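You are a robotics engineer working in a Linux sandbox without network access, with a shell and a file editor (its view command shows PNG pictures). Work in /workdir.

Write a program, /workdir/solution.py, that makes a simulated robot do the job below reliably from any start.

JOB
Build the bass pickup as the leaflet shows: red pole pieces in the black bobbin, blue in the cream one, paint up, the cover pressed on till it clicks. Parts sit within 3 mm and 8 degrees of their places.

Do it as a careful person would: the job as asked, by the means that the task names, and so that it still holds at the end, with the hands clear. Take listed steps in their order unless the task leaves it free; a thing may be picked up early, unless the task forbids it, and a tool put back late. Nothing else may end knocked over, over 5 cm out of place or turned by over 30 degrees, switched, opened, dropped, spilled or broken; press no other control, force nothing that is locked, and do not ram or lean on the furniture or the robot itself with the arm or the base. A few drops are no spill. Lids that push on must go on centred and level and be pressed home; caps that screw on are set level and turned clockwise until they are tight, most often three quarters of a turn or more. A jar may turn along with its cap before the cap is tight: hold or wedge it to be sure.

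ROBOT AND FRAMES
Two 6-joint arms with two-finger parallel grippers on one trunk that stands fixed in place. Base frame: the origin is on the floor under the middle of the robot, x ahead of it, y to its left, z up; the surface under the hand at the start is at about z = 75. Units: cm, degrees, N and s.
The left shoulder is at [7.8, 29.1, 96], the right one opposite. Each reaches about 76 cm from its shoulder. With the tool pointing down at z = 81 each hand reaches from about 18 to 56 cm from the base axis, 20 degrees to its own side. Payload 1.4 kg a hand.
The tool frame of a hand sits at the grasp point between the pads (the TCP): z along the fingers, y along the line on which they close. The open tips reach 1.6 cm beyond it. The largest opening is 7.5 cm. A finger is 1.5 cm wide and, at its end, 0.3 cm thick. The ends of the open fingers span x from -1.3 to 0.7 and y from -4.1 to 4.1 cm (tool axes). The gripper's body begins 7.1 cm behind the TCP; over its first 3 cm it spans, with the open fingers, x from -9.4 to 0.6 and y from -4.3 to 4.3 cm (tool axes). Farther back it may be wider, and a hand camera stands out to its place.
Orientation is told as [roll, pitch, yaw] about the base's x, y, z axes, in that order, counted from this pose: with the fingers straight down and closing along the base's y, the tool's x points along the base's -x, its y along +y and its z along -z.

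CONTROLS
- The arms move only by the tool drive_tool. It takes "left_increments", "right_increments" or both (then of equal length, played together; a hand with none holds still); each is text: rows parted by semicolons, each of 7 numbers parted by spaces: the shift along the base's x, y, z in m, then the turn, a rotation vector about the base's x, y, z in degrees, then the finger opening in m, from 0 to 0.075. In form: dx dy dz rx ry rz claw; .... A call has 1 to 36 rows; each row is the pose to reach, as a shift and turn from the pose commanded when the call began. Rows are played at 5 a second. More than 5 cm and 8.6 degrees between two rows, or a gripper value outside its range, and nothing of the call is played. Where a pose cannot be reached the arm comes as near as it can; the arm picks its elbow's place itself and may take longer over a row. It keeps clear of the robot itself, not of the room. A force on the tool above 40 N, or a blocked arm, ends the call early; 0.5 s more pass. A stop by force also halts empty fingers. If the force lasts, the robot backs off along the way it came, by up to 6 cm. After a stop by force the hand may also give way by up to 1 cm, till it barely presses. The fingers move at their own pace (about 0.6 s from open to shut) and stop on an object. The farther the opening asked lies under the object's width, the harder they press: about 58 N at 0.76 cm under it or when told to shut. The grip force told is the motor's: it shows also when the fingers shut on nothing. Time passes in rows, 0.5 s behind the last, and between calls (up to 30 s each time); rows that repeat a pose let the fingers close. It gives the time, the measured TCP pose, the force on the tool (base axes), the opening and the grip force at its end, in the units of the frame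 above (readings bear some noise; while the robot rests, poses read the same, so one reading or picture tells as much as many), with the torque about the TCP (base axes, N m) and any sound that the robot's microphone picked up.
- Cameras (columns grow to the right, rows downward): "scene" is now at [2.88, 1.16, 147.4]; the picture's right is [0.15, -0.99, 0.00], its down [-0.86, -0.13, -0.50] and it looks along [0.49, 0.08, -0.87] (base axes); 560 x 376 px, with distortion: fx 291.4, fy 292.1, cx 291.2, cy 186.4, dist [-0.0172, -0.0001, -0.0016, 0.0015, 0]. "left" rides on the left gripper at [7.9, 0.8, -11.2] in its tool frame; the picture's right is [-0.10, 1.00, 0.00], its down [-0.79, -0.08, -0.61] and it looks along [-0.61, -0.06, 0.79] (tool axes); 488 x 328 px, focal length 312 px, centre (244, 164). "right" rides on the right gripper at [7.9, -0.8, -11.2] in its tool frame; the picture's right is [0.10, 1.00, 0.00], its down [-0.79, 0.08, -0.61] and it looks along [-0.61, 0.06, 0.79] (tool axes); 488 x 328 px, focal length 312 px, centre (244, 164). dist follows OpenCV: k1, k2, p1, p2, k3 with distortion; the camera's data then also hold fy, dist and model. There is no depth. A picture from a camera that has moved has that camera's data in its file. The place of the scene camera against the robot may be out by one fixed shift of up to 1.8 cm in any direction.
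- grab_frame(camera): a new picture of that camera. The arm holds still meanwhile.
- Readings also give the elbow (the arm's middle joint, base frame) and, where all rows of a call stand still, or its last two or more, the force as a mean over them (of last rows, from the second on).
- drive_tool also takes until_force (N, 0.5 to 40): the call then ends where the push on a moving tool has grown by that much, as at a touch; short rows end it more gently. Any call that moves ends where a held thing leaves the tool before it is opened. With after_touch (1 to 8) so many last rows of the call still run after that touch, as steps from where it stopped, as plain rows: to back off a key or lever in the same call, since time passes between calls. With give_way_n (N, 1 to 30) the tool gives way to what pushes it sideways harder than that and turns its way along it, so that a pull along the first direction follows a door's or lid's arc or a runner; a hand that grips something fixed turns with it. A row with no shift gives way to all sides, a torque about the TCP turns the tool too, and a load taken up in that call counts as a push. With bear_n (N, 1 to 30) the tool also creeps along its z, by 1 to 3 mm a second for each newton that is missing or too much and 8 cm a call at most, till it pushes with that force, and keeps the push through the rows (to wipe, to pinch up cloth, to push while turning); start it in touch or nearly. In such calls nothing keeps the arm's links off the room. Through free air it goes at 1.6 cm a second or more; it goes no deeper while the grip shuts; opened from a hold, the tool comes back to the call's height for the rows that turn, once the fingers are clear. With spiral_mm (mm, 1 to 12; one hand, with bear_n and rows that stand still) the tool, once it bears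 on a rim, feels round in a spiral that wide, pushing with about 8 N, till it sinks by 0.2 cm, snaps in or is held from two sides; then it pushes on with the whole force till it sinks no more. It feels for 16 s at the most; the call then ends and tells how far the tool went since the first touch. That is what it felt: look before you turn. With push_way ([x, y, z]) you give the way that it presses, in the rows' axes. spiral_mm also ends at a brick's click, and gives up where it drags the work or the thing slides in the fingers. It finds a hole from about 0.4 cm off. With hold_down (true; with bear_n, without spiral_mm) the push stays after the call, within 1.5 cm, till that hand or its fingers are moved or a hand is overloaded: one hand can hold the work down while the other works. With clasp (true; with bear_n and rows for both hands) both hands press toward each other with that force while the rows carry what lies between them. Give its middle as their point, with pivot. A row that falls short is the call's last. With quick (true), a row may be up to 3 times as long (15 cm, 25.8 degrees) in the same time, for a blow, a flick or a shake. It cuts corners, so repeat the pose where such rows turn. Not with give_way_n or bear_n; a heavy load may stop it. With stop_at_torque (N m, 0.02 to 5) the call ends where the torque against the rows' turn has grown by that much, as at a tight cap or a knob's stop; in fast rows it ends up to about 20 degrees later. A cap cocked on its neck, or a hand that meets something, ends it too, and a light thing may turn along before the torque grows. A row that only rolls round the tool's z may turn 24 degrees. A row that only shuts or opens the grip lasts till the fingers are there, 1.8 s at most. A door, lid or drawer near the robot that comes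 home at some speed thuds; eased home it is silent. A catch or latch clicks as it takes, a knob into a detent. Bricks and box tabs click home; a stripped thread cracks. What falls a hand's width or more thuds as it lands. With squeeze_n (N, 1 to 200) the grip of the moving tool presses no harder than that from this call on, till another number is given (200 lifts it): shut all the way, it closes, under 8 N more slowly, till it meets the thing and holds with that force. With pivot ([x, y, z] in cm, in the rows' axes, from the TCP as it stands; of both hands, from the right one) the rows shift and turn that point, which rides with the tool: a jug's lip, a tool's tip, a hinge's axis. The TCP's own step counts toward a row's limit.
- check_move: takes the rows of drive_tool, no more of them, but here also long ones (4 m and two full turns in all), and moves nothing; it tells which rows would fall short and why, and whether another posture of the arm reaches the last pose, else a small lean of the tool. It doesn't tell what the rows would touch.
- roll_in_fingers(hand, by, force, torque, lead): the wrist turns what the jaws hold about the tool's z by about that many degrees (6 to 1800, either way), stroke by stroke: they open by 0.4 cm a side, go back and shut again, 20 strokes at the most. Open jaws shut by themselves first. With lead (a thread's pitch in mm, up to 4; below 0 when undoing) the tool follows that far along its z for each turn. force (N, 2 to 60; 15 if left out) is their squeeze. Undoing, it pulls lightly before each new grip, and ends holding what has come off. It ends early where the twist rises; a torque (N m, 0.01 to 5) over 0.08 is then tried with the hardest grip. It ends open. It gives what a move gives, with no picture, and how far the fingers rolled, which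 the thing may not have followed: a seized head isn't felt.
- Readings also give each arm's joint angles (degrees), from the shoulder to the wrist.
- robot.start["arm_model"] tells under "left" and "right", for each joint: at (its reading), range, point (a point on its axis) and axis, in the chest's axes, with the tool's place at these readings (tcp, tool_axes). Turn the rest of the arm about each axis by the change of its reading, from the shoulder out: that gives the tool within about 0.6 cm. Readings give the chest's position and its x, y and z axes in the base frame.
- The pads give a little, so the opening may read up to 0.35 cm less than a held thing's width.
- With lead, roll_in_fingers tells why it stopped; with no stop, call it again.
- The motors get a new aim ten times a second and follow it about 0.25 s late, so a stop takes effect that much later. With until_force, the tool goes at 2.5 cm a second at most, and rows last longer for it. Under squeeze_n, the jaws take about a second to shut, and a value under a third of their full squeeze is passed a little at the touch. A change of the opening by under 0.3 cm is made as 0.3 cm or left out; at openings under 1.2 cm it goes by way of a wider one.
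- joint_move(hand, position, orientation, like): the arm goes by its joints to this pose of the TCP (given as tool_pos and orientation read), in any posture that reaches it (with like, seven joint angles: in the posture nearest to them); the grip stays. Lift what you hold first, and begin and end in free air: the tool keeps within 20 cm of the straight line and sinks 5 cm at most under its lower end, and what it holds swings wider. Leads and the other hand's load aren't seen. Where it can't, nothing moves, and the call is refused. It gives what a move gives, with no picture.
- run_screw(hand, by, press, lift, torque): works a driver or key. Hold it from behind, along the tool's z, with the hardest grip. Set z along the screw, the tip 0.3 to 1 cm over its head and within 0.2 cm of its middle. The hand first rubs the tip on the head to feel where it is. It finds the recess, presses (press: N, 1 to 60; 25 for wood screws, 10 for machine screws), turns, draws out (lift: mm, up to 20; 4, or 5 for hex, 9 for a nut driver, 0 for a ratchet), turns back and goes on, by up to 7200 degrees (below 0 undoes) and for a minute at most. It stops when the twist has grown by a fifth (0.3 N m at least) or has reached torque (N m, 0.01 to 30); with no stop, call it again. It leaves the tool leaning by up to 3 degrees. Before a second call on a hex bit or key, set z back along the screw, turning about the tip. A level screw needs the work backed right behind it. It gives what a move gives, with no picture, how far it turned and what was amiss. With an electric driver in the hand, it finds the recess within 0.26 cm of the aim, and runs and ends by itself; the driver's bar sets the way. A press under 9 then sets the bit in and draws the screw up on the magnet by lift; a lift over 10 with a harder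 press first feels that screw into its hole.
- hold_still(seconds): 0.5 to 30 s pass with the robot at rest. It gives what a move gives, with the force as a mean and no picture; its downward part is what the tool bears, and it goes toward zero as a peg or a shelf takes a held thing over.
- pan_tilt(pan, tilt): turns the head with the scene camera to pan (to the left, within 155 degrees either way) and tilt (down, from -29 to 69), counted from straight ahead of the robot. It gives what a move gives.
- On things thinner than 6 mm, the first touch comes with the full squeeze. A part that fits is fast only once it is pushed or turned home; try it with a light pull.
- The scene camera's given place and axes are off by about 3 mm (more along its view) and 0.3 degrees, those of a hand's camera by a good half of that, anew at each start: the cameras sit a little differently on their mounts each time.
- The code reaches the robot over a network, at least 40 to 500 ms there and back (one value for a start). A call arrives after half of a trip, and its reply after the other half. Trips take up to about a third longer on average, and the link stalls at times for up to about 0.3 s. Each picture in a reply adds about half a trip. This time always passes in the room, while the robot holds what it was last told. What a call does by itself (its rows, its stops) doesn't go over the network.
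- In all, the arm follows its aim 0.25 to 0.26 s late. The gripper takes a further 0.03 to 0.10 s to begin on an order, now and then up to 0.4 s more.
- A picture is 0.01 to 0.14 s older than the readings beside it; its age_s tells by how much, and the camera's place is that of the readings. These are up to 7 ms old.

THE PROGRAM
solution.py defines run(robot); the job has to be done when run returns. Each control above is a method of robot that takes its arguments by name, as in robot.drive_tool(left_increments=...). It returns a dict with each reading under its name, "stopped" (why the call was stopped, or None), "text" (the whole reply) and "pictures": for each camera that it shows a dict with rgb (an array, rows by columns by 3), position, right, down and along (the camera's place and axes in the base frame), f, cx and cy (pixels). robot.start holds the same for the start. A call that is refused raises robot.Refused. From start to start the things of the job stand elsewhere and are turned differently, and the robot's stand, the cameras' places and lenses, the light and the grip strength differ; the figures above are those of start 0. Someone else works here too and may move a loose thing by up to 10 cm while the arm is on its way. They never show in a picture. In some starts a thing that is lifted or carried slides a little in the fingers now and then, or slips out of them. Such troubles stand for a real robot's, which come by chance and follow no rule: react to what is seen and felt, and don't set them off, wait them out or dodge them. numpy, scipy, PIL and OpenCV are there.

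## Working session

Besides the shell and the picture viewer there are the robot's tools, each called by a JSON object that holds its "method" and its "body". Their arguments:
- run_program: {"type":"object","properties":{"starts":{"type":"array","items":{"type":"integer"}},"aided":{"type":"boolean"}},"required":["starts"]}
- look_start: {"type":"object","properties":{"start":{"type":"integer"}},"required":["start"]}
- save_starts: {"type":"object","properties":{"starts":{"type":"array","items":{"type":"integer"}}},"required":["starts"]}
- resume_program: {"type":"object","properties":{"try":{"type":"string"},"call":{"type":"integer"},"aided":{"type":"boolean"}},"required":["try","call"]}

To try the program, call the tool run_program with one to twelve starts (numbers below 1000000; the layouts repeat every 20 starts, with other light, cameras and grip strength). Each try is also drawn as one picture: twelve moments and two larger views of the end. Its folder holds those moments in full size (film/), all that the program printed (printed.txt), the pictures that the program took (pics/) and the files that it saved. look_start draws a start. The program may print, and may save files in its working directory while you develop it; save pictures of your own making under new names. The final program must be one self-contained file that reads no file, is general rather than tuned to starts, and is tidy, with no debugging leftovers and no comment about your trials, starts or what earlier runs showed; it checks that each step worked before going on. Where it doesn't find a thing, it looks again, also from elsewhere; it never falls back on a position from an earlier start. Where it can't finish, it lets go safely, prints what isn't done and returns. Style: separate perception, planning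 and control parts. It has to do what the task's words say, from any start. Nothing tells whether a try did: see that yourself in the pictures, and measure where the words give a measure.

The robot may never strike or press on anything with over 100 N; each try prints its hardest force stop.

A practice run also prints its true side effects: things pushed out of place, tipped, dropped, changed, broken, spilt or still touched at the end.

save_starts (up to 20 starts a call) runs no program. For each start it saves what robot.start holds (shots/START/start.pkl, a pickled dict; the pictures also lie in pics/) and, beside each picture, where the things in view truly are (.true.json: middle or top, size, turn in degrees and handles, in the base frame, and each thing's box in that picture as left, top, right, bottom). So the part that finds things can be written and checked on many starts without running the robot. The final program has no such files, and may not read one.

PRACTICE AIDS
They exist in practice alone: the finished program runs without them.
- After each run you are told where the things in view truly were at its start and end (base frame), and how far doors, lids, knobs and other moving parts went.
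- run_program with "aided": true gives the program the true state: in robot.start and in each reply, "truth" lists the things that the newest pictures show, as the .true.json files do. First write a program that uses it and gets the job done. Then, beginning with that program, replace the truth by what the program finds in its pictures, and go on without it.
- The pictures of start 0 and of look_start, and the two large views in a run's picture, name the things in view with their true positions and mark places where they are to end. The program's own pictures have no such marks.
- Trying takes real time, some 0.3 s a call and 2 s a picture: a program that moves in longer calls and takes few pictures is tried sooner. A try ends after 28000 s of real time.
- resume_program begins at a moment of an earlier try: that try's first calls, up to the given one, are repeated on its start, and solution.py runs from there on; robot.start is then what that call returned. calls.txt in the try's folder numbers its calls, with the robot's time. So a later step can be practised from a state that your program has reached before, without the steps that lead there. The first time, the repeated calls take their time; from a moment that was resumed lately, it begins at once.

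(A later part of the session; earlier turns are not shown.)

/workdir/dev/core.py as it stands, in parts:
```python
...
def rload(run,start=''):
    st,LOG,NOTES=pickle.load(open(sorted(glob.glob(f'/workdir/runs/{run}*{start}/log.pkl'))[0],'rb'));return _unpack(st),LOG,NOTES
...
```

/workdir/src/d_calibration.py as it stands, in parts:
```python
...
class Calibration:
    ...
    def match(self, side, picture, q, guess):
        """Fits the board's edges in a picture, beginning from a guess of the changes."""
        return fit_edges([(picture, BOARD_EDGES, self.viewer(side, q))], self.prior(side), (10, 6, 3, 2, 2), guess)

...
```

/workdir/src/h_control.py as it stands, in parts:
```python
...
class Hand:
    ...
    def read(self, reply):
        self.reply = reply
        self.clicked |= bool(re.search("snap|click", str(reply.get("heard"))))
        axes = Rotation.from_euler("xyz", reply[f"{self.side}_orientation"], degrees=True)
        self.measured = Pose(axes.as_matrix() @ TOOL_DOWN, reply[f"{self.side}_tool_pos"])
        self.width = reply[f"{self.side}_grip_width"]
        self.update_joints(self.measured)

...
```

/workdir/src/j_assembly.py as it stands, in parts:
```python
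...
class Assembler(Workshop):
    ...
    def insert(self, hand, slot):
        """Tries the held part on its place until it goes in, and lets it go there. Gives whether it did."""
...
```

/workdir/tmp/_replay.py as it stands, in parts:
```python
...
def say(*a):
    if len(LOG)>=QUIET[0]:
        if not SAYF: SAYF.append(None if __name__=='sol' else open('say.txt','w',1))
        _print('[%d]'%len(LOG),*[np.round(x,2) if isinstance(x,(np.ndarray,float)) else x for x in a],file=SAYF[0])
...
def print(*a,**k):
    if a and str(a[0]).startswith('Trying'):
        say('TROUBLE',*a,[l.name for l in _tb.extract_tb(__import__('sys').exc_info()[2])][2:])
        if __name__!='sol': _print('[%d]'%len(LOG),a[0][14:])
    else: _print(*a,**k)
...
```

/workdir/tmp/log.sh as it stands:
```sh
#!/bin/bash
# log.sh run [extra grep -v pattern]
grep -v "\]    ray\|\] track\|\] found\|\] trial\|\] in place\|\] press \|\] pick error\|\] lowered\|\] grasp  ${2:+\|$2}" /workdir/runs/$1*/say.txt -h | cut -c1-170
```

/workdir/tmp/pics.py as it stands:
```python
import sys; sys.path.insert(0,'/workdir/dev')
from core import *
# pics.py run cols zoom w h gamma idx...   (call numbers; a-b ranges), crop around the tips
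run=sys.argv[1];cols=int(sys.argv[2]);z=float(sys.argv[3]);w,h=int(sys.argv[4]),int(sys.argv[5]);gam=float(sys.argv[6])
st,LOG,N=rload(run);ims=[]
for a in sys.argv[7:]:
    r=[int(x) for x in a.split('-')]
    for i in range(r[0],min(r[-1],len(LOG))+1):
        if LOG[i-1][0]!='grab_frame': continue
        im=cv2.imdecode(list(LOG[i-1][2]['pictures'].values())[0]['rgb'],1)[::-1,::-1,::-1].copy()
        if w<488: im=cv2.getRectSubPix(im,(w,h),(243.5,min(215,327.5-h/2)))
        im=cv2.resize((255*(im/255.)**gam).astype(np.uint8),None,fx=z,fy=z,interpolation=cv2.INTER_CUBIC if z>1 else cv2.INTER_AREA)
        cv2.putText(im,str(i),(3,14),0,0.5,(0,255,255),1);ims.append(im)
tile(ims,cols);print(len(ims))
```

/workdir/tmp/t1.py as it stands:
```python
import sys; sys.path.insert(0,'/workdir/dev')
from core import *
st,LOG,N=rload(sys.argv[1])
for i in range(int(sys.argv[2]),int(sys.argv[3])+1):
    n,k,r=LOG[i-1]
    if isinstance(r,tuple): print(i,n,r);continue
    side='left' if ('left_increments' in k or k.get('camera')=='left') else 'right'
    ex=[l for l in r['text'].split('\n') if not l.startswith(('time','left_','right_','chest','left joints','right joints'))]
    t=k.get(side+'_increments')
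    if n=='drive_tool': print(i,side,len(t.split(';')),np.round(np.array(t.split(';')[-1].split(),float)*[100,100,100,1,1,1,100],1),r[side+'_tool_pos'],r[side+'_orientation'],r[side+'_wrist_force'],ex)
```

{"method": "run_program", "body": {"starts": [0,9,11,15,18,2]}}

```text
start 0: the program ran to its end; ended at 1071 s after 499 calls; force stops 0; side effects: none; picture: runs/025_start0/film.png
truly, at the start (base frame, cm): wound bobbin middle [29.4, 22.7, 76.6], turned -90.0 degrees; pole piece middle [26.9, 30.5, 77.0], turned 100.0 degrees; pole piece middle [41.4, 26.6, 76.1], turned -142.0 degrees; pole piece middle [24.2, 14.9, 77.0], turned -175.0 degrees; wound bobbin middle [23.1, 37.5, 76.2], turned 108.0 degrees; pole piece middle [31.6, -19.3, 76.1], turned -46.0 degrees; pole piece middle [23.4, 9.0, 77.0], turned 75.0 degrees; pole piece middle [20.9, -20.0, 76.1], turned 56.0 degrees; pole piece middle [24.7, -16.9, 77.0], turned -112.0 degrees; pickup cover middle [33.2, -8.5, 77.0], turned -90.0 degrees; pickup baseplate middle [29.2, 8.0, 76.9], turned -90.0 degrees; pickup work board middle [29.2, 8.0, 75.9], turned -90.0 degrees; pickup leaflet middle [49.6, -0.4, 88.1], turned -92.0 degrees; paper roll middle [47.5, 25.5, 77.8], turned 180.0 degrees; staple strip middle [48.0, 34.0, 75.5], turned -90.0 degrees; pencil middle [54.0, 42.5, 75.3], turned -90.0 degrees
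truly, at the end (base frame, cm): wound bobbin middle [30.4, 8.0, 76.8], turned -90.0 degrees; pole piece middle [30.4, 10.8, 77.3], turned 96.0 degrees; pole piece middle [30.4, 5.1, 77.3], turned 37.0 degrees; pole piece middle [30.4, 7.0, 77.3], turned 76.0 degrees; pole piece middle [30.4, 9.0, 77.3], turned 148.0 degrees; wound bobbin middle [28.0, 8.0, 76.8], turned 89.0 degrees; pole piece middle [28.0, 10.8, 77.3], turned -21.0 degrees; pole piece middle [28.0, 7.1, 77.3], turned 49.0 degrees; pole piece middle [27.9, 5.1, 77.3], turned 35.0 degrees; pole piece middle [28.0, 8.9, 77.3], turned -40.0 degrees; pickup cover middle [29.2, 8.0, 77.3], turned -90.0 degrees; staple strip middle [48.0, 34.0, 75.5], turned -90.0 degrees; paper roll middle [47.5, 25.5, 77.8], turned 180.0 degrees; letter middle [51.8, -40.0, 75.2], turned -178.0 degrees; letter middle [51.8, -40.0, 75.1], turned -180.0 degrees; wad of receipts middle [33.0, -72.0, 75.4], turned -76.0 degrees
truly, parts that move: adding machine plus key slides from 0 (shut) to 3 (open) mm: -0 at the start, -0 to -0 on the way, -0 at the end
[163] the red pole isn't where it was.
[167] the red pole isn't where it was.
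[389] the blue pole isn't where it was.
[421] the blue pole isn't where it was.
The pickup is built.

start 9: the program ran to its end; ended at 848 s after 435 calls; force stops 0; side effects: none; picture: runs/025_start9/film.png
truly, at the start (base frame, cm): wound bobbin middle [35.8, 13.3, 76.6], turned -129.0 degrees; pole piece middle [25.3, 22.2, 77.0], turned -101.0 degrees; pole piece middle [45.9, 19.6, 76.1], turned 129.0 degrees; pole piece middle [26.2, 26.5, 76.1], turned 167.0 degrees; pole piece middle [24.5, 6.0, 77.0], turned -141.0 degrees; wound bobbin middle [33.0, 25.1, 76.4], turned 106.0 degrees; pole piece middle [22.1, -2.2, 76.1], turned -177.0 degrees; pole piece middle [39.5, -27.8, 77.0], turned -24.0 degrees; pole piece middle [22.3, -13.5, 75.5], turned -91.0 degrees; pole piece middle [30.3, -31.8, 76.1], turned -1.0 degrees; pickup cover middle [38.2, -18.5, 77.0], turned -90.0 degrees; pickup baseplate middle [34.2, -2.0, 76.9], turned -90.0 degrees; pickup work board middle [34.2, -2.0, 75.9], turned -90.0 degrees; pickup leaflet middle [54.9, -12.7, 88.1], turned -88.0 degrees; paper roll middle [52.5, 15.5, 77.8], turned 180.0 degrees; staple strip middle [53.0, 24.0, 75.5], turned -90.0 degrees
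truly, at the end (base frame, cm): wound bobbin middle [35.4, -2.1, 76.8], turned 90.0 degrees; pole piece middle [35.4, -3.1, 77.3], turned -143.0 degrees; pole piece middle [35.4, -1.1, 77.3], turned -29.0 degrees; pole piece middle [35.4, -4.9, 77.3], turned 71.0 degrees; pole piece middle [35.4, 0.7, 77.3], turned -145.0 degrees; wound bobbin middle [33.0, -2.1, 76.8], turned 90.0 degrees; pole piece middle [33.0, -3.0, 77.3], turned -146.0 degrees; pole piece middle [33.0, 0.8, 77.3], turned 20.0 degrees; pole piece middle [33.0, -4.9, 77.3], turned -20.0 degrees; pole piece middle [33.0, -1.1, 77.3], turned 78.0 degrees; pickup cover middle [34.2, -2.1, 77.3], turned -90.0 degrees; label cassette middle [57.0, 47.0, 77.4], turned -90.0 degrees; letter middle [56.8, -50.0, 75.2], turned -178.0 degrees; letter middle [56.8, -50.0, 75.1], turned 180.0 degrees
truly, parts that move: adding machine total key slides from 0 (shut) to 3 (open) mm: -0 at the start, -0 to -0 on the way, -0 at the end; adding machine zero key slides from 0 (shut) to 3 (open) mm: -0 at the start, -0 to -0 on the way, -0 at the end; adding machine one key slides from 0 (shut) to 3 (open) mm: -0 at the start, -0 to -0 on the way, -0 at the end
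[140] no free way for the left hand.
[306] the right hand doesn't get to the blue pole.
The pickup is built.

start 11: the program ran to its end; ended at 1446 s after 728 calls; force stops 0; side effects: none; picture: runs/025_start11/film.png
truly, at the start (base frame, cm): wound bobbin middle [35.5, 23.4, 76.6], turned -15.0 degrees; pole piece middle [31.8, 32.3, 76.1], turned -90.0 degrees; pole piece middle [36.7, 27.7, 77.0], turned -170.0 degrees; pole piece middle [23.2, 12.5, 76.1], turned 98.0 degrees; wound bobbin middle [45.7, 19.5, 76.2], turned -94.0 degrees; pole piece middle [24.1, -6.3, 77.0], turned -75.0 degrees; pole piece middle [44.6, -19.1, 77.0], turned 69.0 degrees; pole piece middle [22.8, -18.5, 76.1], turned -167.0 degrees; pole piece middle [22.6, -14.7, 75.5], turned 90.0 degrees; pickup cover middle [31.4, -27.0, 76.6], turned -27.0 degrees; pickup baseplate middle [34.2, 3.0, 76.9], turned -90.0 degrees; pickup work board middle [34.2, 3.0, 75.9], turned -90.0 degrees; paper roll middle [52.5, 20.5, 77.8], turned 180.0 degrees; pickup leaflet middle [56.0, -8.7, 88.1], turned -90.0 degrees; staple strip middle [53.0, 29.0, 75.5], turned -90.0 degrees; pencil middle [59.0, 37.5, 75.3], turned -90.0 degrees
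truly, at the end (base frame, cm): wound bobbin middle [35.3, 3.0, 76.8], turned -90.0 degrees; pole piece middle [35.4, 2.1, 77.3], turned -166.0 degrees; pole piece middle [35.3, 0.2, 77.3], turned 104.0 degrees; pole piece middle [35.3, 4.0, 77.3], turned -167.0 degrees; pole piece middle [35.4, 5.9, 77.3], turned 73.0 degrees; wound bobbin middle [32.9, 3.0, 76.8], turned -90.0 degrees; pole piece middle [32.9, 2.1, 77.3], turned -61.0 degrees; pole piece middle [33.0, 5.9, 77.3], turned 122.0 degrees; pole piece middle [33.0, 4.0, 77.3], turned -93.0 degrees; pole piece middle [32.9, 0.2, 77.3], turned -53.0 degrees; pickup cover middle [34.2, 3.0, 77.3], turned 90.0 degrees; staple strip middle [53.0, 29.0, 75.5], turned -90.0 degrees; letter middle [56.8, -45.0, 75.2], turned -178.0 degrees; letter middle [56.8, -45.0, 75.1], turned 180.0 degrees; label cassette middle [57.0, 52.0, 77.4], turned -90.0 degrees; paper roll middle [52.8, 20.3, 77.8], turned -180.0 degrees
truly, parts that move: adding machine total key slides from 0 (shut) to 3 (open) mm: -0 at the start, -0 to -0 on the way, -0 at the end; adding machine zero key slides from 0 (shut) to 3 (open) mm: -0 at the start, -0 to -0 on the way, -0 at the end; adding machine one key slides from 0 (shut) to 3 (open) mm: -0 at the start, -0 to -0 on the way, -0 at the end; adding machine two key slides from 0 (shut) to 3 (open) mm: -0 at the start, -0 to -0 on the way, -0 at the end
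[76] the cream bobbin isn't where it was.
[76] no cream bobbin is to be seen.
[133] the cream bobbin isn't where it was.
[133] no cream bobbin is to be seen.
[195] the cream bobbin isn't where it was.
[301] no cream bobbin is to be seen.
[365] the cream bobbin isn't in the fingers as it should be.
The pickup is built.

start 15: the program ran to its end; ended at 1102 s after 606 calls; force stops 1, the hardest at 42 N; side effects: none; picture: runs/025_start15/film.png
truly, at the start (base frame, cm): wound bobbin middle [61.5, 22.0, 76.7], turned -160.0 degrees; pole piece middle [54.8, 20.3, 77.0], turned -27.0 degrees; pole piece middle [48.1, 27.1, 76.1], turned 110.0 degrees; pole piece middle [56.9, 13.6, 77.0], turned -124.0 degrees; pole piece middle [56.1, 9.7, 77.0], turned 117.0 degrees; wound bobbin middle [47.5, 21.9, 76.6], turned 155.0 degrees; pole piece middle [60.8, -4.2, 75.5], turned -90.0 degrees; pole piece middle [42.6, -29.2, 75.5], turned 179.0 degrees; pole piece middle [37.4, -13.7, 76.1], turned 132.0 degrees; pole piece middle [37.5, -19.9, 75.5], turned 90.0 degrees; pickup cover middle [51.1, -29.9, 76.8], turned 34.0 degrees; pickup baseplate middle [49.2, -2.0, 76.9], turned -90.0 degrees; pickup work board middle [49.2, -2.0, 75.9], turned -90.0 degrees; pickup leaflet middle [70.0, -11.0, 88.1], turned -90.0 degrees
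truly, at the end (base frame, cm): wound bobbin middle [50.4, -2.0, 76.8], turned 90.0 degrees; pole piece middle [50.4, -3.0, 77.3], turned -53.0 degrees; pole piece middle [50.4, -4.9, 77.3], turned 77.0 degrees; pole piece middle [50.4, -1.1, 77.3], turned -141.0 degrees; pole piece middle [50.4, 0.8, 77.3], turned 78.0 degrees; wound bobbin middle [48.0, -2.0, 76.8], turned 90.0 degrees; pole piece middle [48.0, -1.1, 77.3], turned -67.0 degrees; pole piece middle [48.0, -3.0, 77.3], turned -104.0 degrees; pickup cover middle [51.1, -29.9, 76.8], turned 34.0 degrees
truly, parts that move: adding machine total key slides from 0 (shut) to 3 (open) mm: -0 at the start, -0 to -0 on the way, -0 at the end; adding machine zero key slides from 0 (shut) to 3 (open) mm: -0 at the start, -0 to -0 on the way, -0 at the end
[189] the blue pole isn't where it was.
[263] the right hand was stopped: stopped in row 1 (right hand): the force on the tool passed its limit at 42 N (the readings are from after the stop); the commanded pose is now the measured one.
[341] no blue pole is to be seen.
[385] the blue pole isn't where it was.
[429] the blue pole isn't where it was.
[429] no blue pole is to be seen.
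[473] the blue pole isn't where it was.
[517] the blue pole isn't where it was.
[517] no blue pole is to be seen.
[561] the blue pole isn't where it was.
[605] the blue pole isn't where it was.
Not done: blue pole not fitted, black cover not fitted, cover not latched.

start 18: the program ran to its end; ended at 673 s after 352 calls; force stops 0; side effects: none; picture: runs/025_start18/film.png
truly, at the start (base frame, cm): wound bobbin middle [40.5, 10.8, 76.6], turned 11.0 degrees; pole piece middle [53.1, 7.0, 76.1], turned 108.0 degrees; pole piece middle [51.8, 14.9, 76.1], turned -92.0 degrees; pole piece middle [27.7, 17.6, 76.1], turned -135.0 degrees; pole piece middle [38.1, 2.6, 77.0], turned -4.0 degrees; wound bobbin middle [39.8, 19.5, 76.4], turned -166.0 degrees; pole piece middle [27.5, -33.1, 76.1], turned 155.0 degrees; pole piece middle [27.1, -29.3, 76.1], turned 39.0 degrees; pole piece middle [27.3, -23.3, 76.1], turned 26.0 degrees; pole piece middle [29.9, -34.6, 76.1], turned -12.0 degrees; pickup cover middle [43.2, -23.5, 77.0], turned -90.0 degrees; pickup baseplate middle [39.2, -7.0, 76.9], turned -90.0 degrees; pickup work board middle [39.2, -7.0, 75.9], turned -90.0 degrees; pickup leaflet middle [59.4, -15.0, 88.1], turned -90.0 degrees; label cassette middle [62.0, 42.0, 77.4], turned -90.0 degrees; parcel middle [59.2, 62.0, 78.5], turned -90.0 degrees
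truly, at the end (base frame, cm): wound bobbin middle [40.4, -7.0, 76.8], turned -90.0 degrees; pole piece middle [40.5, -4.2, 77.3], turned 43.0 degrees; pole piece middle [40.4, -9.9, 77.3], turned -124.0 degrees; pole piece middle [40.5, -6.1, 77.3], turned -152.0 degrees; pole piece middle [40.4, -8.0, 77.3], turned 35.0 degrees; wound bobbin middle [38.0, -7.0, 76.8], turned 90.0 degrees; pole piece middle [37.9, -6.0, 77.3], turned -144.0 degrees; pole piece middle [37.9, -4.1, 77.3], turned 90.0 degrees; pole piece middle [37.9, -7.9, 77.3], turned 57.0 degrees; pole piece middle [37.9, -9.8, 77.3], turned 106.0 degrees; pickup cover middle [39.2, -7.0, 77.3], turned -90.0 degrees; pickup baseplate middle [39.2, -7.0, 76.9], turned -90.0 degrees; label cassette middle [62.0, 42.0, 77.4], turned -90.0 degrees
truly, parts that move: adding machine plus key slides from 0 (shut) to 3 (open) mm: -0 at the start, -0 to -0 on the way, -0 at the end; adding machine seven key slides from 0 (shut) to 3 (open) mm: -0 at the start, -0 to -0 on the way, -0 at the end
The pickup is built.

start 2: the program ran to its end; ended at 750 s after 400 calls; force stops 0; side effects: none; picture: runs/025_start2/film.png
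truly, at the start (base frame, cm): wound bobbin middle [51.0, 26.4, 76.3], turned -109.0 degrees; pole piece middle [33.9, 35.4, 76.1], turned -56.0 degrees; pole piece middle [29.9, 28.2, 77.0], turned 33.0 degrees; pole piece middle [27.8, 30.6, 76.1], turned 81.0 degrees; pole piece middle [46.0, 13.1, 77.0], turned -21.0 degrees; wound bobbin middle [39.7, 33.0, 76.6], turned -101.0 degrees; pole piece middle [49.3, -15.6, 77.0], turned 41.0 degrees; pole piece middle [36.6, -16.2, 77.0], turned 101.0 degrees; pole piece middle [27.6, -11.4, 75.5], turned 82.0 degrees; pole piece middle [33.8, -20.9, 76.1], turned 81.0 degrees; pickup cover middle [43.2, -8.5, 77.0], turned -90.0 degrees; pickup baseplate middle [39.2, 8.0, 76.9], turned -90.0 degrees; pickup work board middle [39.2, 8.0, 75.9], turned -90.0 degrees; paper roll middle [57.5, 25.5, 77.8], turned 180.0 degrees; staple strip middle [58.0, 34.0, 75.5], turned -90.0 degrees; pickup leaflet middle [60.4, -1.3, 88.1], turned -91.0 degrees
truly, at the end (base frame, cm): wound bobbin middle [40.4, 7.9, 76.8], turned 90.0 degrees; pole piece middle [40.4, 8.9, 77.3], turned 164.0 degrees; pole piece middle [40.4, 7.0, 77.3], turned -22.0 degrees; pole piece middle [40.3, 5.1, 77.3], turned 13.0 degrees; pole piece middle [40.4, 10.8, 77.3], turned 3.0 degrees; wound bobbin middle [38.0, 8.0, 76.8], turned 89.0 degrees; pole piece middle [38.0, 7.0, 77.3], turned 87.0 degrees; pole piece middle [38.1, 8.9, 77.3], turned 144.0 degrees; pole piece middle [38.0, 5.2, 77.3], turned -76.0 degrees; pole piece middle [38.1, 10.8, 77.3], turned 115.0 degrees; pickup cover middle [39.2, 8.0, 77.3], turned -91.0 degrees; wad of receipts middle [43.0, -72.0, 75.4], turned -76.0 degrees; tax form middle [33.5, -77.0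, 75.6], its own corners [[17.1, -71.0, 73.5], [23.6, -91.6, 75.1], [50.1, -83.0, 75.8], [43.4, -62.4, 75.8]], 100% lying open; staple strip middle [58.0, 34.0, 75.5], turned -90.0 degrees
truly, parts that move: adding machine plus key slides from 0 (shut) to 3 (open) mm: -0 at the start, -0 to -0 on the way, -0 at the end
The pickup is built.
```

```bash
cd /workdir && tmp/log.sh 025_start15 "PECK" | sed -n 1,200p | awk -F'[][]' '$2>=150 && $2<=390' | cut -c1-150
```

```text
[167] PLAN blue pole [-11.81 -11.68   0.05] right 10.02 yaw 27 pitch -20 roll 0 2.3
[189] TROUBLE Trying again: the blue pole isn't where it was. ['fetch', 'inspect']
[195] inspected blue pole [ -6.59 -27.23  -0.53] [ 0.    0.01 -0.  ] 90 [-0.03 -1.    0.  ] 0.86
[195] PLAN blue pole [ -6.59 -27.23  -0.53] right 68.14 yaw -91 pitch 38 roll 0 2.3
[213] set down [  1.07 -17.57   2.14] 5 pitch -51.44
[218] grasp SLID [-0.1 -0.   0.5 -0.   5.1  0.1] 22 24 0.21 12 20 [-0.1 -0.   0.5 -0.   5.1  0.1] 0.81
[218] down -0.04 10 0.27
[226] inspected blue pole [  0.82 -17.39   1.05] [-0.1   0.1  -0.03] 0 [-0.  0.  1.] 0.86
[226] PLAN blue pole [  0.82 -17.39   1.05] right 8.6 yaw 13 pitch -20 roll 0 2.3
[253] inspected blue pole [-11.72 -17.88  -0.53] [ 0.01  0.02 -0.  ] 90 [-1. -0. -0.] 0.86
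[253] PLAN blue pole [-11.72 -17.88  -0.53] right 81.72 yaw 0 pitch -43 roll 0 2.3
[263] TROUBLE Trying again: the right hand was stopped: stopped in row 1 (right hand): the force on the tool passed its limit at 42 N (the readings ar
[269] inspected blue pole [-11.34 -17.65  -0.07] [0.41 0.15 0.46] 127 [-0.8  -0.06 -0.6 ] 0.86
[269] PLAN blue pole [-11.34 -17.65  -0.07] right 48.25 yaw 4 pitch -16 roll 0 2.3
[279] set down [-7.76 -4.29  0.47] 96 pitch 110.05
[282] grasp SLID [ 0.5 -0.1 -1.4 -0.   7.1  0. ] 22 24 0.43 18 26 [ 0.5 -0.1 -1.4 -0.   7.1  0. ] 0.84
[284] down 0.18 88 0.33
[292] inspected blue pole [-7.03 -5.    0.45] [ 0.05  0.   -0.23] 90 [-0.72  0.7   0.  ] 0.86
[292] PLAN blue pole [-7.03 -5.    0.45] right 73.24 yaw 136 pitch 38 roll 0 2.3
[306] set down [-6.93 -5.06  2.13] 5 pitch -51.18
[312] down 0.06 5 0.2
[320] inspected blue pole [-6.91 -5.06  1.05] [-0.02 -0.04 -0.1 ] 0 [ 0. -0.  1.] 0.86
[320] PLAN blue pole [-6.91 -5.06  1.05] right 11.38 yaw 32 pitch -20 roll 0 2.3
[341] TROUBLE Trying again: no blue pole is to be seen. []
[385] TROUBLE Trying again: the blue pole isn't where it was. ['fetch', 'inspect']
```

```bash
cd /workdir && awk -F'[][]' '$2>=20 && $2<=50' runs/025_start15/say.txt | cut -c1-150; echo; awk -F'[][]' '$2>=180 && $2<=195 || $2>=253 && $2<=263 || $2>=336 && $2<=430' runs/025_start15/say.txt | cut -c1-150; python3 tmp/t1.py 025_start15 254 263 | cut -c1-250 | tail -20
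```

```text
[42] found black cover [  1.85 -27.86   0.81] 9 0.87
[42] found cream bobbin [-1.69 23.93  0.6 ] 0 0.91
[42] found black bobbin [12.43 24.1   0.6 ] 0 0.63
[42] found red pole [ 7.77 15.65  1.05] 0 0.88
[42] found red pole [ 6.98 11.72  1.05] 0 0.88
[42] found red pole [-1.07 29.18  0.05] 0 0.88
[42] found red pole [ 5.68 22.34  1.05] 0 0.86
[42] found blue pole [-11.74 -17.91  -0.53] 90 0.86
[42] found blue pole [-11.81 -11.68   0.05] 0 0.85
[42] found blue pole [11.65 -2.08 -0.53] 90 0.75
[42] found blue pole [ -6.6  -27.24  -0.53] 90 0.69
[42] PLAN black bobbin [12.43 24.1   0.6 ] left 13.71 yaw 20 pitch -30 roll 0 3.6
[46] LOOK 14 15 [ 0.2 -2.2 -0.1 -0.2 -0.1 -0.1]
[46] track [-1.2  1.1  0.5  0.1 -0.3  0.3] 196 232 0
[48] track [-1.  -0.6  0.9  0.1 -0.3  0.1] 190 226 0
[48] pick error [-1.36  1.17 -0.74] lag 3.1
[50] grasp  [-1.2 -0.1 -0.4 -0.2 -0.4 -0.5] 146 182 0 77 83 [-1.2 -0.1 -0.5 -1.5 -0.7 -0.1] 2.25

[180] trial [-1.4 -1.   9.4 -0.5 -0.1 -0.5] lag 2.31
[182] trial [ 0.3  1.2  3.5 -0.2 -0.1  0.2] lag 2.73
[184] PECK [0.13 0.22 5.73] sunk 6.24 lag 0.8 [ 0.3  0.1 -0. ] aim [0. 0.]
[186] lowered 0.2 [0.3 0.4 2.  0.4 0.2 0.1] 3.35 []
[189] in place blue pole [-0.1  0.1 -0.1  0.2  0.1  0. ] 30 33 0.81
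[189] TROUBLE Trying again: the blue pole isn't where it was. ['fetch', 'inspect']
[195] inspected blue pole [ -6.59 -27.23  -0.53] [ 0.    0.01 -0.  ] 90 [-0.03 -1.    0.  ] 0.86
[195] PLAN blue pole [ -6.59 -27.23  -0.53] right 68.14 yaw -91 pitch 38 roll 0 2.3
[253] inspected blue pole [-11.72 -17.88  -0.53] [ 0.01  0.02 -0.  ] 90 [-1. -0. -0.] 0.86
[253] PLAN blue pole [-11.72 -17.88  -0.53] right 81.72 yaw 0 pitch -43 roll 0 2.3
[256] track [-0.9  0.8  0.2 -0.  -0.  -1. ] 49 79 0.37
[258] track [-3.2  0.3 -2.1 -0.   0.   1.3] 56 79 0.41
[258] pick error [ 1.95 -0.67  2.22] lag -0.37
[260] track [-2.6  0.4 -2.1 -0.   0.   2.1] 52 80 0.36
[260] pick error [-0.36  0.02  1.97] lag 1.2
[262] track [-0.3  0.9  0.1 -0.  -0.   0. ] 56 80 0.29
[262] pick error [-1.95  0.03 -0.43] lag 1.8
[263] TROUBLE Trying again: the right hand was stopped: stopped in row 1 (right hand): the force on the tool passed its limit at 42 N (the readings ar
[336] PECK [-0.05 -0.04  5.01] sunk 6.98 lag -0.1 [ 0.1  0.1 -0.1] aim [0. 0.]
[338] grasp  [-0.5  0.  -0.  -0.  -0.   0. ] 18 23 0.75 32 35 [-1.   0.1  1.7 -0.1 -5.7  0.1] 0.81
[338] lowered 0.2 [ 0.1  0.2  2.5  0.1  0.1 -0.2] 1.2 ['stops so far: 1, the hardest at 42 N']
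[341] in place blue pole [-0.1  0.1  0.3  0.1  0.   0. ] 33 33 0.69
[341] TROUBLE Trying again: no blue pole is to be seen. []
[379] found black cover [  1.86 -27.91   0.79] 8 0.86
[379] found blue pole [11.63 -2.12 -0.53] 90 0.81
[385] in place cream bobbin [-0.3  0.   0.4 -0.4  0.3 -0.2] 150 160 0
[385] in place cream bobbin [-0.  -0.   0.2  0.4 -0.2  0.1] 139 146 0
[385] in place cream bobbin [-0.  -0.3  0.4  0.8 -0.2  0.2] 139 141 0
[385] in place black bobbin [-0.1 -0.2  0.1  0.1  0.1 -0.1] 115 134 0
[385] in place black bobbin [ 0.1 -0.1 -0.   0.2  0.1 -0.1] 110 129 0
[385] in place black bobbin [-0.   0.   0.   0.2 -0.1 -0.4] 64 93 0
[385] in place red pole [-0.  -0.1  0.6 -0.2  0.   0. ] 30 33 0.73
[385] in place red pole [-0.1  0.2  1.   0.2  0.1  0. ] 33 33 0.65
[385] in place red pole [ 0.1 -0.   1.3  0.   0.   0. ] 31 33 0.6
[385] in place red pole [ 0.  -0.3  0.8 -0.5  0.   0. ] 30 33 0.77
[385] in place red pole [ 0.  -0.   0.9 -0.1  0.  -0. ] 31 33 0.72
[385] in place red pole [-0.   0.   0.9  0.   0.2 -0. ] 33 33 0.73
[385] in place red pole [-0.1 -0.3  0.1 -0.5  0.1  0. ] 31 33 0.77
[385] in place red pole [-0.1  0.2  0.4  0.1  0.  -0. ] 32 33 0.77
[385] in place red pole [-0.1  0.   1.2  0.1  0.2 -0. ] 29 32 0.73
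[385] in place red pole [-0.  -0.   0.2  0.   0.  -0. ] 31 33 0.74
[385] in place red pole [-0.1  0.2  1.2  0.2  0.   0. ] 31 33 0.73
[385] in place red pole [-0.2  0.   1.4  0.1  0.3 -0. ] 33 33 0.63
[385] in place blue pole [-0.   0.1 -0.6 -0.   0.  -0. ] 30 33 0.75
[385] in place blue pole [-0.2  0.1 -0.2  0.   0.   0. ] 33 33 0.61
[385] in place blue pole [-0.2  0.   0.5  0.   0.  -0. ] 32 33 0.71
[385] in place blue pole [ 0.  -0.  -0.6 -0.4  0.  -0. ] 28 33 0.73
[385] in place blue pole [-0.2  0.2  0.4  0.3  0.1  0. ] 30 33 0.76
[385] in place blue pole [-0.1  0.   0.8 -0.   0.1  0. ] 28 33 0.72
[385] in place blue pole [-0.  -0.1  0.1  0.1  0.  -0. ] 29 33 0.69
[385] in place blue pole [-0.   0.   0.5  0.1  0.   0. ] 33 33 0.79
[385] in place blue pole [0.  0.  0.2 0.  0.1 0. ] 29 33 0.77
[385] TROUBLE Trying again: the blue pole isn't where it was. ['fetch', 'inspect']
[423] found black cover [  1.85 -27.88   0.81] 8 0.86
[423] found blue pole [11.64 -2.09 -0.53] 90 0.81
[429] in place cream bobbin [-0.3  0.   0.3 -0.3  0.3 -0.2] 149 160 0
[429] in place cream bobbin [-0.  -0.   0.2  0.3 -0.2  0.1] 143 146 0
[429] in place cream bobbin [-0.1 -0.3  0.4  0.6 -0.2  0.2] 139 142 0
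[429] in place black bobbin [-0.  -0.1 -0.1  0.   0.  -0.1] 119 134 0
[429] in place black bobbin [ 0.1 -0.   0.   0.3  0.  -0. ] 114 128 0
[429] in place black bobbin [ 0.   0.  -0.2  0.4  0.2 -0.2] 59 93 0
[429] in place red pole [-0.  -0.   0.5 -0.1  0.   0. ] 31 33 0.73
[429] in place red pole [-0.1  0.2  0.9  0.2  0.1  0. ] 29 33 0.64
[429] in place red pole [-0.1  0.   1.6  0.   0.1 -0. ] 29 33 0.61
[429] in place red pole [ 0.  -0.3  0.8 -0.5  0.   0. ] 32 33 0.78
[429] in place red pole [ 0.  -0.   0.7  0.   0.  -0. ] 32 33 0.7
[429] in place red pole [ 0.  -0.   0.8  0.   0.1 -0. ] 31 33 0.75
[429] in place red pole [-0.1 -0.3  0.1 -0.5  0.1  0. ] 30 33 0.79
[429] in place red pole [-0.1  0.2  0.4  0.2  0.1  0. ] 31 33 0.77
[429] in place red pole [-0.2  0.1  1.3  0.1  0.2 -0. ] 30 33 0.72
[429] in place red pole [-0.  -0.   0.1  0.   0.  -0. ] 29 33 0.75
[429] in place red pole [-0.2  0.3  0.8  0.5  0.1 -0. ] 33 33 0.72
[429] in place red pole [-0.1  0.   1.5  0.1  0.2 -0. ] 31 33 0.64
[429] in place blue pole [-0.   0.1 -0.8  0.2  0.  -0. ] 26 33 0.74
[429] in place blue pole [-0.2  0.2 -0.1 -0.   0.  -0. ] 31 33 0.62
[429] in place blue pole [-0.2  0.   0.5  0.   0.1  0. ] 25 33 0.71
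[429] in place blue pole [ 0.  -0.  -0.7 -0.6  0.  -0. ] 33 33 0.75
[429] in place blue pole [-0.2  0.3  0.6  0.4  0.2 -0. ] 31 33 0.77
[429] in place blue pole [-0.1  0.   0.9 -0.   0.  -0. ] 27 33 0.7
[429] in place blue pole [-0.  -0.1  0.1  0.   0.   0. ] 28 33 0.7
[429] in place blue pole [-0.1  0.1  0.5  0.3  0.1 -0. ] 32 33 0.8
[429] in place blue pole [ 0.1 -0.   0.4 -0.1 -0.1  0. ] 28 33 0.77
[429] TROUBLE Trying again: the blue pole isn't where it was. ['fetch', 'inspect']
[429] TROUBLE Trying again: no blue pole is to be seen. []
254 right 20 [ -1.2  -1.3  -6.   40.6 -40.2 -85.7   2.3] [36.23, -20.04, 78.4] [-2.9, -41.9, 4.5] [0.0, -0.1, 3.8] []
255 right 11 [-0.  -0.  -1.2 -0.   0.   0.   2.3] [36.31, -20.27, 77.24] [-2.9, -42.4, 3.3] [-0.7, 1.3, 4.9] []
257 right 11 [ 0.   0.1 -0.9  0.2 -0.3 -0.7  2.3] [36.25, -20.16, 76.29] [-2.5, -42.5, 2.4] [-3.1, -0.6, 9.4] []
259 right 12 [-0.2  0.  -0.2 -0.1 -0.1  2.5  2.3] [36.01, -20.18, 76.23] [-2.9, -42.7, 5.0] [-12.5, -1.3, 21.9] []
261 right 12 [ 0.  -0.  -0.2  0.1  0.2  0.9  2.3] [36.03, -20.19, 76.13] [-2.9, -42.6, 6.1] [-18.6, -3.8, 32.1] []
263 right 6 [0. 0. 0. 0. 0. 0. 0.] [36.1, -20.16, 76.27] [-2.9, -43.0, 6.1] [-5.0, -1.0, 8.4] ['stops so far: 1, the hardest at 42 N', 'stopped in row 1 (right hand): the force on the tool passed its limit at 42 N (the readings are from after the sto
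```

```bash
cd /workdir && python3 tmp/pics.py 025_start15 3 1 488 328 0.8 183-189 257-263
```

```text
6
```

View /workdir/tmp/a.png

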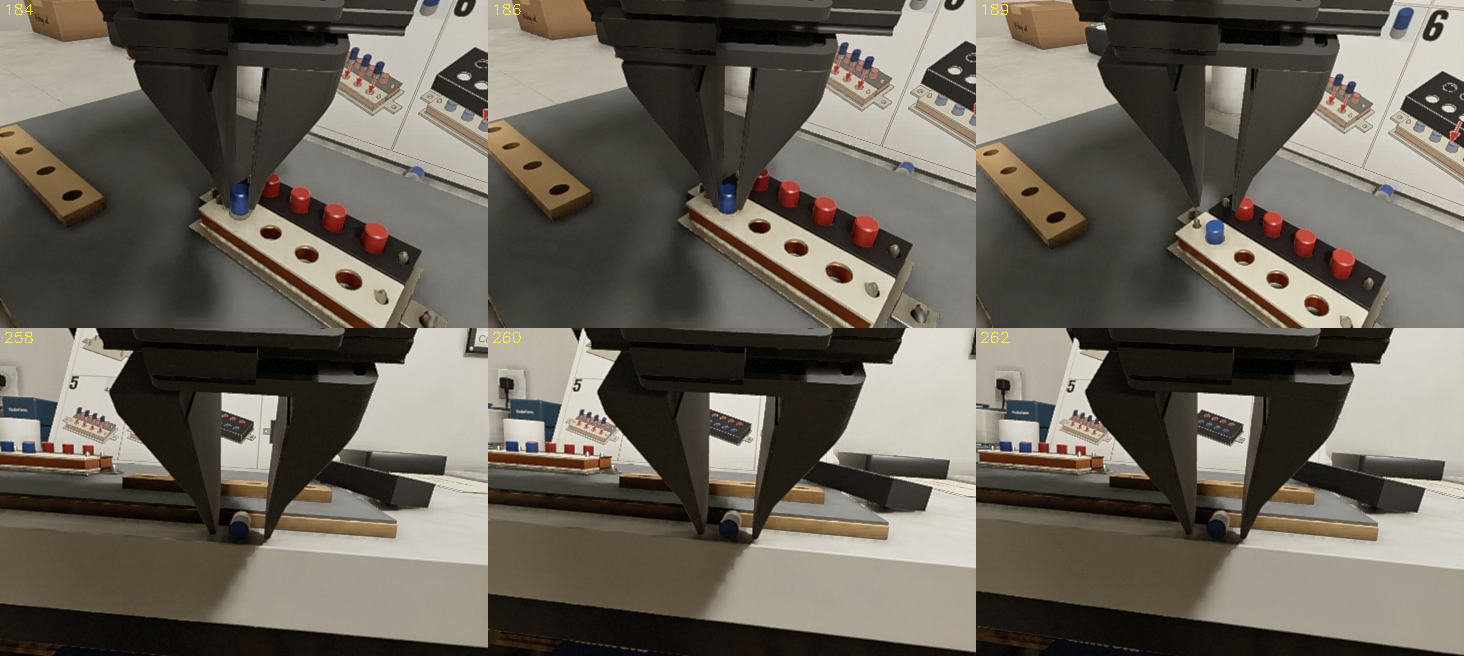

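```bash
cd /workdir && cat > tmp/t6.py <<'EOF'
import sys; sys.path.insert(0,'/workdir/dev')
from core import *
st,LOG,N=rload(sys.argv[1]);side=sys.argv[4]
print(st['arm_model'][side]['range'])
for i in range(int(sys.argv[2]),int(sys.argv[3])+1):
    n,k,r=LOG[i-1]
    if n=='drive_tool': print(i,r[side+'_joint angles'],r[side+'_wrist_force'],r[side+'_torque'],r[side+'_elbow'])
EOF
python3 tmp/t6.py 025_start15 254 264 right; sed -n 1,12p runs/025_start15/printed.txt | cut -c1-200
```

```text
[[-148.0, 173.0], [-88.0, 118.0], [0.0, 0.0], [2.0, 175.0], [-88.0, 88.0], [2.0, 178.0], [-118.0, 118.0]]
254 [24.5, 13.2, 0.0, 152.6, -25.2, 106.1, 15.4] [0.0, -0.1, 3.8] [0.01, 0.13, 0.07] [13.29, -26.72, 121.73]
255 [24.4, 16.9, 0.0, 153.2, -29.7, 106.9, 16.1] [-0.7, 1.3, 4.9] [-0.05, 0.0, -0.09] [14.81, -25.99, 121.3]
257 [24.7, 19.8, 0.0, 153.4, -32.7, 107.2, 17.1] [-3.1, -0.6, 9.4] [-0.06, 0.12, -0.09] [15.9, -25.4, 120.82]
259 [24.4, 19.8, 0.0, 154.5, -34.6, 105.9, 14.8] [-12.5, -1.3, 21.9] [0.08, 0.15, -0.04] [16.01, -25.49, 120.8]
261 [24.0, 20.0, 0.0, 154.7, -35.2, 104.9, 13.5] [-18.6, -3.8, 32.1] [0.26, 0.14, -0.01] [16.11, -25.51, 120.79]
263 [24.1, 19.8, 0.0, 154.9, -35.5, 104.9, 13.5] [-5.0, -1.0, 8.4] [0.03, -0.03, -0.06] [15.99, -25.5, 120.81]
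264 [6.0, 28.5, 0.0, 102.9, 52.8, 83.7, 60.1] [-6.3, 0.2, -0.4] [-0.09, -0.06, 0.09] [20.51, -28.51, 119.18]
[189] the blue pole isn't where it was.
[263] the right hand was stopped: stopped in row 1 (right hand): the force on the tool passed its limit at 42 N (the readings are from after the stop); the commanded pose is now the measured one.
[341] no blue pole is to be seen.
[385] the blue pole isn't where it was.
[429] the blue pole isn't where it was.
[429] no blue pole is to be seen.
[473] the blue pole isn't where it was.
[517] the blue pole isn't where it was.
[517] no blue pole is to be seen.
[561] the blue pole isn't where it was.
[605] the blue pole isn't where it was.
Not done: blue pole not fitted, black cover not fitted, cover not latched.
```

```bash
cd /workdir && cat > tmp/t7.py <<'EOF'
import sys,re,glob; sys.path.insert(0,'/workdir/dev')
from core import *
for d in sorted(glob.glob('runs/025_*')):
    st,LOG,N=rload(d.split('/')[1]);L=open(d+'/say.txt').read().split('\n');out=[]
    for l in L:
        m=re.match(r'\[(\d+)\] (\w+)',l)
        if not m: continue
        i=int(m[1])
        if m[2]=='PLAN': side='left' if ' left ' in l else 'right';f0=None;out.append([l.split('PLAN')[1].split('[')[0].split()[-1][:4]+' p'+l.split('pitch ')[1].split()[0]])
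        if m[2]=='track':
            f=np.array(LOG[i-2][2][side+'_wrist_force'])
            if f0 is None: f0=f
            else: out[-1].append('%.0f'%(f-f0)[2])
        if m[2]=='pick': out[-1][-1]+='(%s)'%re.findall(r'-?[\d.]+',l.split(']')[1])[-1][:4]
    print(d[9:],' | '.join(' '.join(o) for o in out))
EOF
python3 tmp/t7.py
```

```text
start0 bobb p0 -2(1.) -0(-0.2) | bobb p5 -0(-1.0) | pole p0 0(-0.7) | pole p0 -1(-1.2) | pole p0 1(-0.9) | pole p0 | pole p24 1(-0.7) -1(0.84) | pole p-1 0(-0.2) | pole p38 -0(1.22) -0(0.95) | pole p0 -0(-0.1) | pole p-10 0(0.5) | pole p0 -1(-0.9) | pole p0 | pole p0 -0(-1.1) | pole p0 | pole p12 -0(-0.4) | cove p0 1(-0.3)
start11 bobb p0 0(-0.3) | bobb p0 -0(0.63) | bobb p-27 -0(2.8) 0(-2.4) -0(2.31) -1(-1.2) 0(0.33) | pole p0 0(-0.1) | pole p0 -2(-0.2) | pole p0 -0(-0.0) | pole p0 0(0.44) | pole p-20 0(0.95) | pole p0 0(-2.1) 1(0.86) | pole p0 0(-0.1) | pole p8 -0(1.69) 2(0.99) | pole p38 1(1.2) 4(1.11) | pole p0 1(0.21) | cove p2 0(0.32)
start15 bobb p-30 0(-0.7) | bobb p-30 1(-0.5) | pole p-28 -0(0.61) | pole p-28 0(-0.9) | pole p-28 0(0.27) | pole p-20 1(0.27) | pole p-20 0(-0.3) | pole p38 5(3.02) 6(2.43) 8(2.01) 8(2.68) 10(2.66) | pole p-20 1(-0.0) | pole p-43 4(2.22) 17(1.97) 27(-0.4) | pole p-16 1(-0.8) | pole p38 4(2.28) 5(1.9) 7(1.68) | pole p-20 0(-0.8)
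start18 bobb p-10 -0(0.81) | bobb p-4 0(0.3) | pole p-20 -0(1.08) | pole p0 0(0.57) | pole p-10 -0(0.37) | pole p-43 -0(-0.9) | pole p-10 1(1.05) | pole p0 0(0.33) | pole p0 1(-1.2) -0(0.51) | pole p0 0(0.2) | pole p0 0(0.7) | cove p0 0(0.77)
start2 bobb p-5 0(0.57) | bobb p0 1(1.05) | bobb p0 0(0.02) | pole p0 -1(-0.1) | pole p0 1(-0.2) | pole p0 0(-0.9) | pole p0 2(2.28) 1(3.17) 1(1.03) | pole p-20 -2(-0.0) | pole p-10 1(-0.2) | pole p-20 0(-0.4) | pole p-1 1(-0.2) | pole p38 2(1.69) 2(1.4) | pole p0 0(0.65) | cove p-10 0(0.02)
start9 bobb p0 -0(-0.2) | bobb p-10 1(-0.1) | pole p0 0(-1.0) | pole p0 -0(-0.3) | pole p0 0(-0.8) | pole p0 -2(-0.5) | pole p0 1(0.04) | pole p0 -1(0.25) | pole p0 -1(-1.1) | pole p0 -1(1.9) 0(0.29) | pole p5 6(0.62) 8(0.3) | pole p38 10(6.37) 14(6.26) 18(2.03) 21(2.45) 24(3.) | pole p-43 2(-0.0) -1(1.8) 4(0.14) 7(0.01) | pole p0 -1(-1.6) -2(-0.1) | cove p-1 -0(-0.7)
```

```bash
cd /workdir && awk -F'[][]' '$2>=150 && $2<=175 || $2>=380 && $2<=430' runs/025_start0/say.txt | grep -v "in place\|found\|trial\|ray" | cut -c1-150; echo; awk -F'[][]' '$2>=128 && $2<=150 || $2>=288 && $2<=314' runs/025_start9/say.txt | grep -v "in place\|found\|trial\|ray"| cut -c1-150
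```

```text
[155] grasp  [-0.9 -0.  -0.1  0.  -0.   0. ] 15 22 0.52 22 28 [ 0.4 -0.4 -1.5  0.1  0.7  0. ] 0.82
[155] PECK [-0.1  -0.37  6.47] sunk 5.52 lag 0.7 [ 0.1  0.1 -0.2] aim [0. 0.]
[157] grasp  [-0.  0.  0. -0.  0. -0.] 8 22 0.58 18 20 [ -0.4  -0.    1.3   0.1 -14.8   0.1] 0.82
[157] lowered 0.4 [ 0.2 -0.5  4.1 -0.1  0.  -0.2] 1.59 ['head pan, tilt: [8.8, 60.0]']
[160] PLAN red pole [-11.02  28.63   0.05] left 19.98 yaw -2 pitch 0 roll 0 2.3
[163] LOOK 3 112 [-0.8 -0.4 -0.  -0.2  0.3 -0.2]
[163] track [ 1.5  4.   0.1  0.  -0.  -0. ] 12 79 0.0
[163] TROUBLE Trying again: the red pole isn't where it was. ['fetch', 'pick', 'track']
[167] TROUBLE Trying again: the red pole isn't where it was. ['fetch', 'inspect']
[381] PECK [0.25 0.08 5.39] sunk 6.59 lag 0.44 [-0.1 -0.2 -0.1] aim [-0.03  0.08]
[383] lowered 0.3 [ 0.1  0.   2.5 -0.2  0.   0. ] 2.78 ['head pan, tilt: [8.8, 60.0]']
[386] PLAN blue pole [ -8.32 -28.03   0.05] right 7.56 yaw 4 pitch 0 roll 0 2.3
[389] LOOK 81 140 [ 0.3 -0.2  0.   0.  -0.1 -0.1]
[389] track [-2.4  4.1 -0.   0.   0.   0. ] 33 79 0.0
[389] TROUBLE Trying again: the blue pole isn't where it was. ['fetch', 'pick', 'track']
[395] inspected blue pole [ -8.36 -27.98   0.05] [-0.04  0.05 -0.  ] 0 [ 0. -0.  1.] 0.86
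[395] PLAN blue pole [-5.8   0.96  1.05] left 8.77 yaw -35 pitch 0 roll 0 2.3
[399] track [-0.5  0.2 -0.4  0.  -0.   0. ] 73 80 0.71
[401] track [-0.3  0.6 -0.2  0.  -0.   0. ] 68 79 0.62
[401] pick error [ 1.03  0.96 -1.1 ] lag 0.15
[412] PECK [ 0.31 -0.45  3.52] sunk 8.45 lag -0.26 [-0.3 -0.2  0.4] aim [0. 0.]
[414] lowered 0.2 [-0.2  0.4  3.  -0.5 -0.1  0. ] 1.25 ['head pan, tilt: [8.8, 60.0]']
[417] PLAN blue pole [ -8.36 -27.98   0.05] right 14.08 yaw -26 pitch 0 roll 0 2.3
[421] track [-0.  -1.3 -0.   0.  -0.   0. ] 20 80 -0.21
[421] TROUBLE Trying again: the blue pole isn't where it was. ['fetch', 'pick', 'track']
[427] inspected blue pole [ -8.35 -27.98   0.05] [ 0.01 -0.   -0.  ] 0 [ 0. -0.  1.] 0.85
[427] PLAN blue pole [ -8.35 -27.98   0.05] right 19.52 yaw 19 pitch 12 roll 0 2.3
[430] track [ 0.2 -0.   0.  -0.   0.   0. ] 62 79 0.55

[128] grasp  [ 0.7 -0.   0.1  0.   0.  -0. ] 10 21 0.57 19 22 [ 0.7 -0.1 -0.   0.1  1.8 -0. ] 0.81
[128] lowered 0.2 [ 0.2  0.4  2.7  0.1  0.2 -0.2] 2.66 []
[131] PLAN red pole [11.71 21.47  0.05] left 4.14 yaw 15 pitch 0 roll 0 2.3
[134] track [-0.7  2.8 -0.3  0.  -0.  -0. ] 68 79 0.79
[136] track [-0.1  0.1 -0.2  0.   0.  -0. ] 65 79 0.79
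[136] pick error [-1.11  0.16 -0.89] lag 1.69
[140] TROUBLE Trying again: no free way for the left hand. ['fetch', 'fit', 'insert', 'line_up', 'travel']
[141] set down [ 7.  17.5  2.1] 0 pitch 0.25
[146] down 0.11 0 0.44
[293] inspected blue pole [ -2.05 -10.15   0.45] [ 0.01 -0.01 -0.06] 90 [-0.74  0.68  0.  ] 0.86
[293] PLAN blue pole [ -2.05 -10.15   0.45] right 73.48 yaw 138 pitch 38 roll 0 2.3
[296] track [ 0.3  0.4  0.  -0.  -0.  -0.5] 57 79 0.79
[298] track [ 0.1  0.1  0.3 -0.  -0.   1.3] 46 79 0.8
[298] pick error [-0.61 -0.36  6.37] lag 7.48
[300] track [ 0.3  0.5  0.1 -0.  -0.  -0.2] 39 79 0.75
[300] pick error [ 1.42 -0.29  6.26] lag 10.92
[302] track [ 0.1  0.2  0.2 -0.  -0.   0.5] 45 79 0.81
[302] pick error [0.41 2.56 2.03] lag 11.81
[304] track [ 0.   0.1  0.2 -0.  -0.   1.5] 45 79 0.82
[304] pick error [0.36 2.8  2.45] lag 12.98
[306] track [ 0.1 -0.8 -0.5 -0.  -0.   3.6] 45 79 0.75
[306] pick error [1.09 2.96 3.  ] lag 13.87
[306] TROUBLE Trying again: the right hand doesn't get to the blue pole. ['fetch', 'pick']
[313] inspected blue pole [ -2.04 -10.14   0.45] [-0.05  0.03  0.05] 90 [-0.74  0.68  0.  ] 0.86
[313] PLAN blue pole [ -2.04 -10.14   0.45] right 83.27 yaw -42 pitch -43 roll 0 2.3
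```

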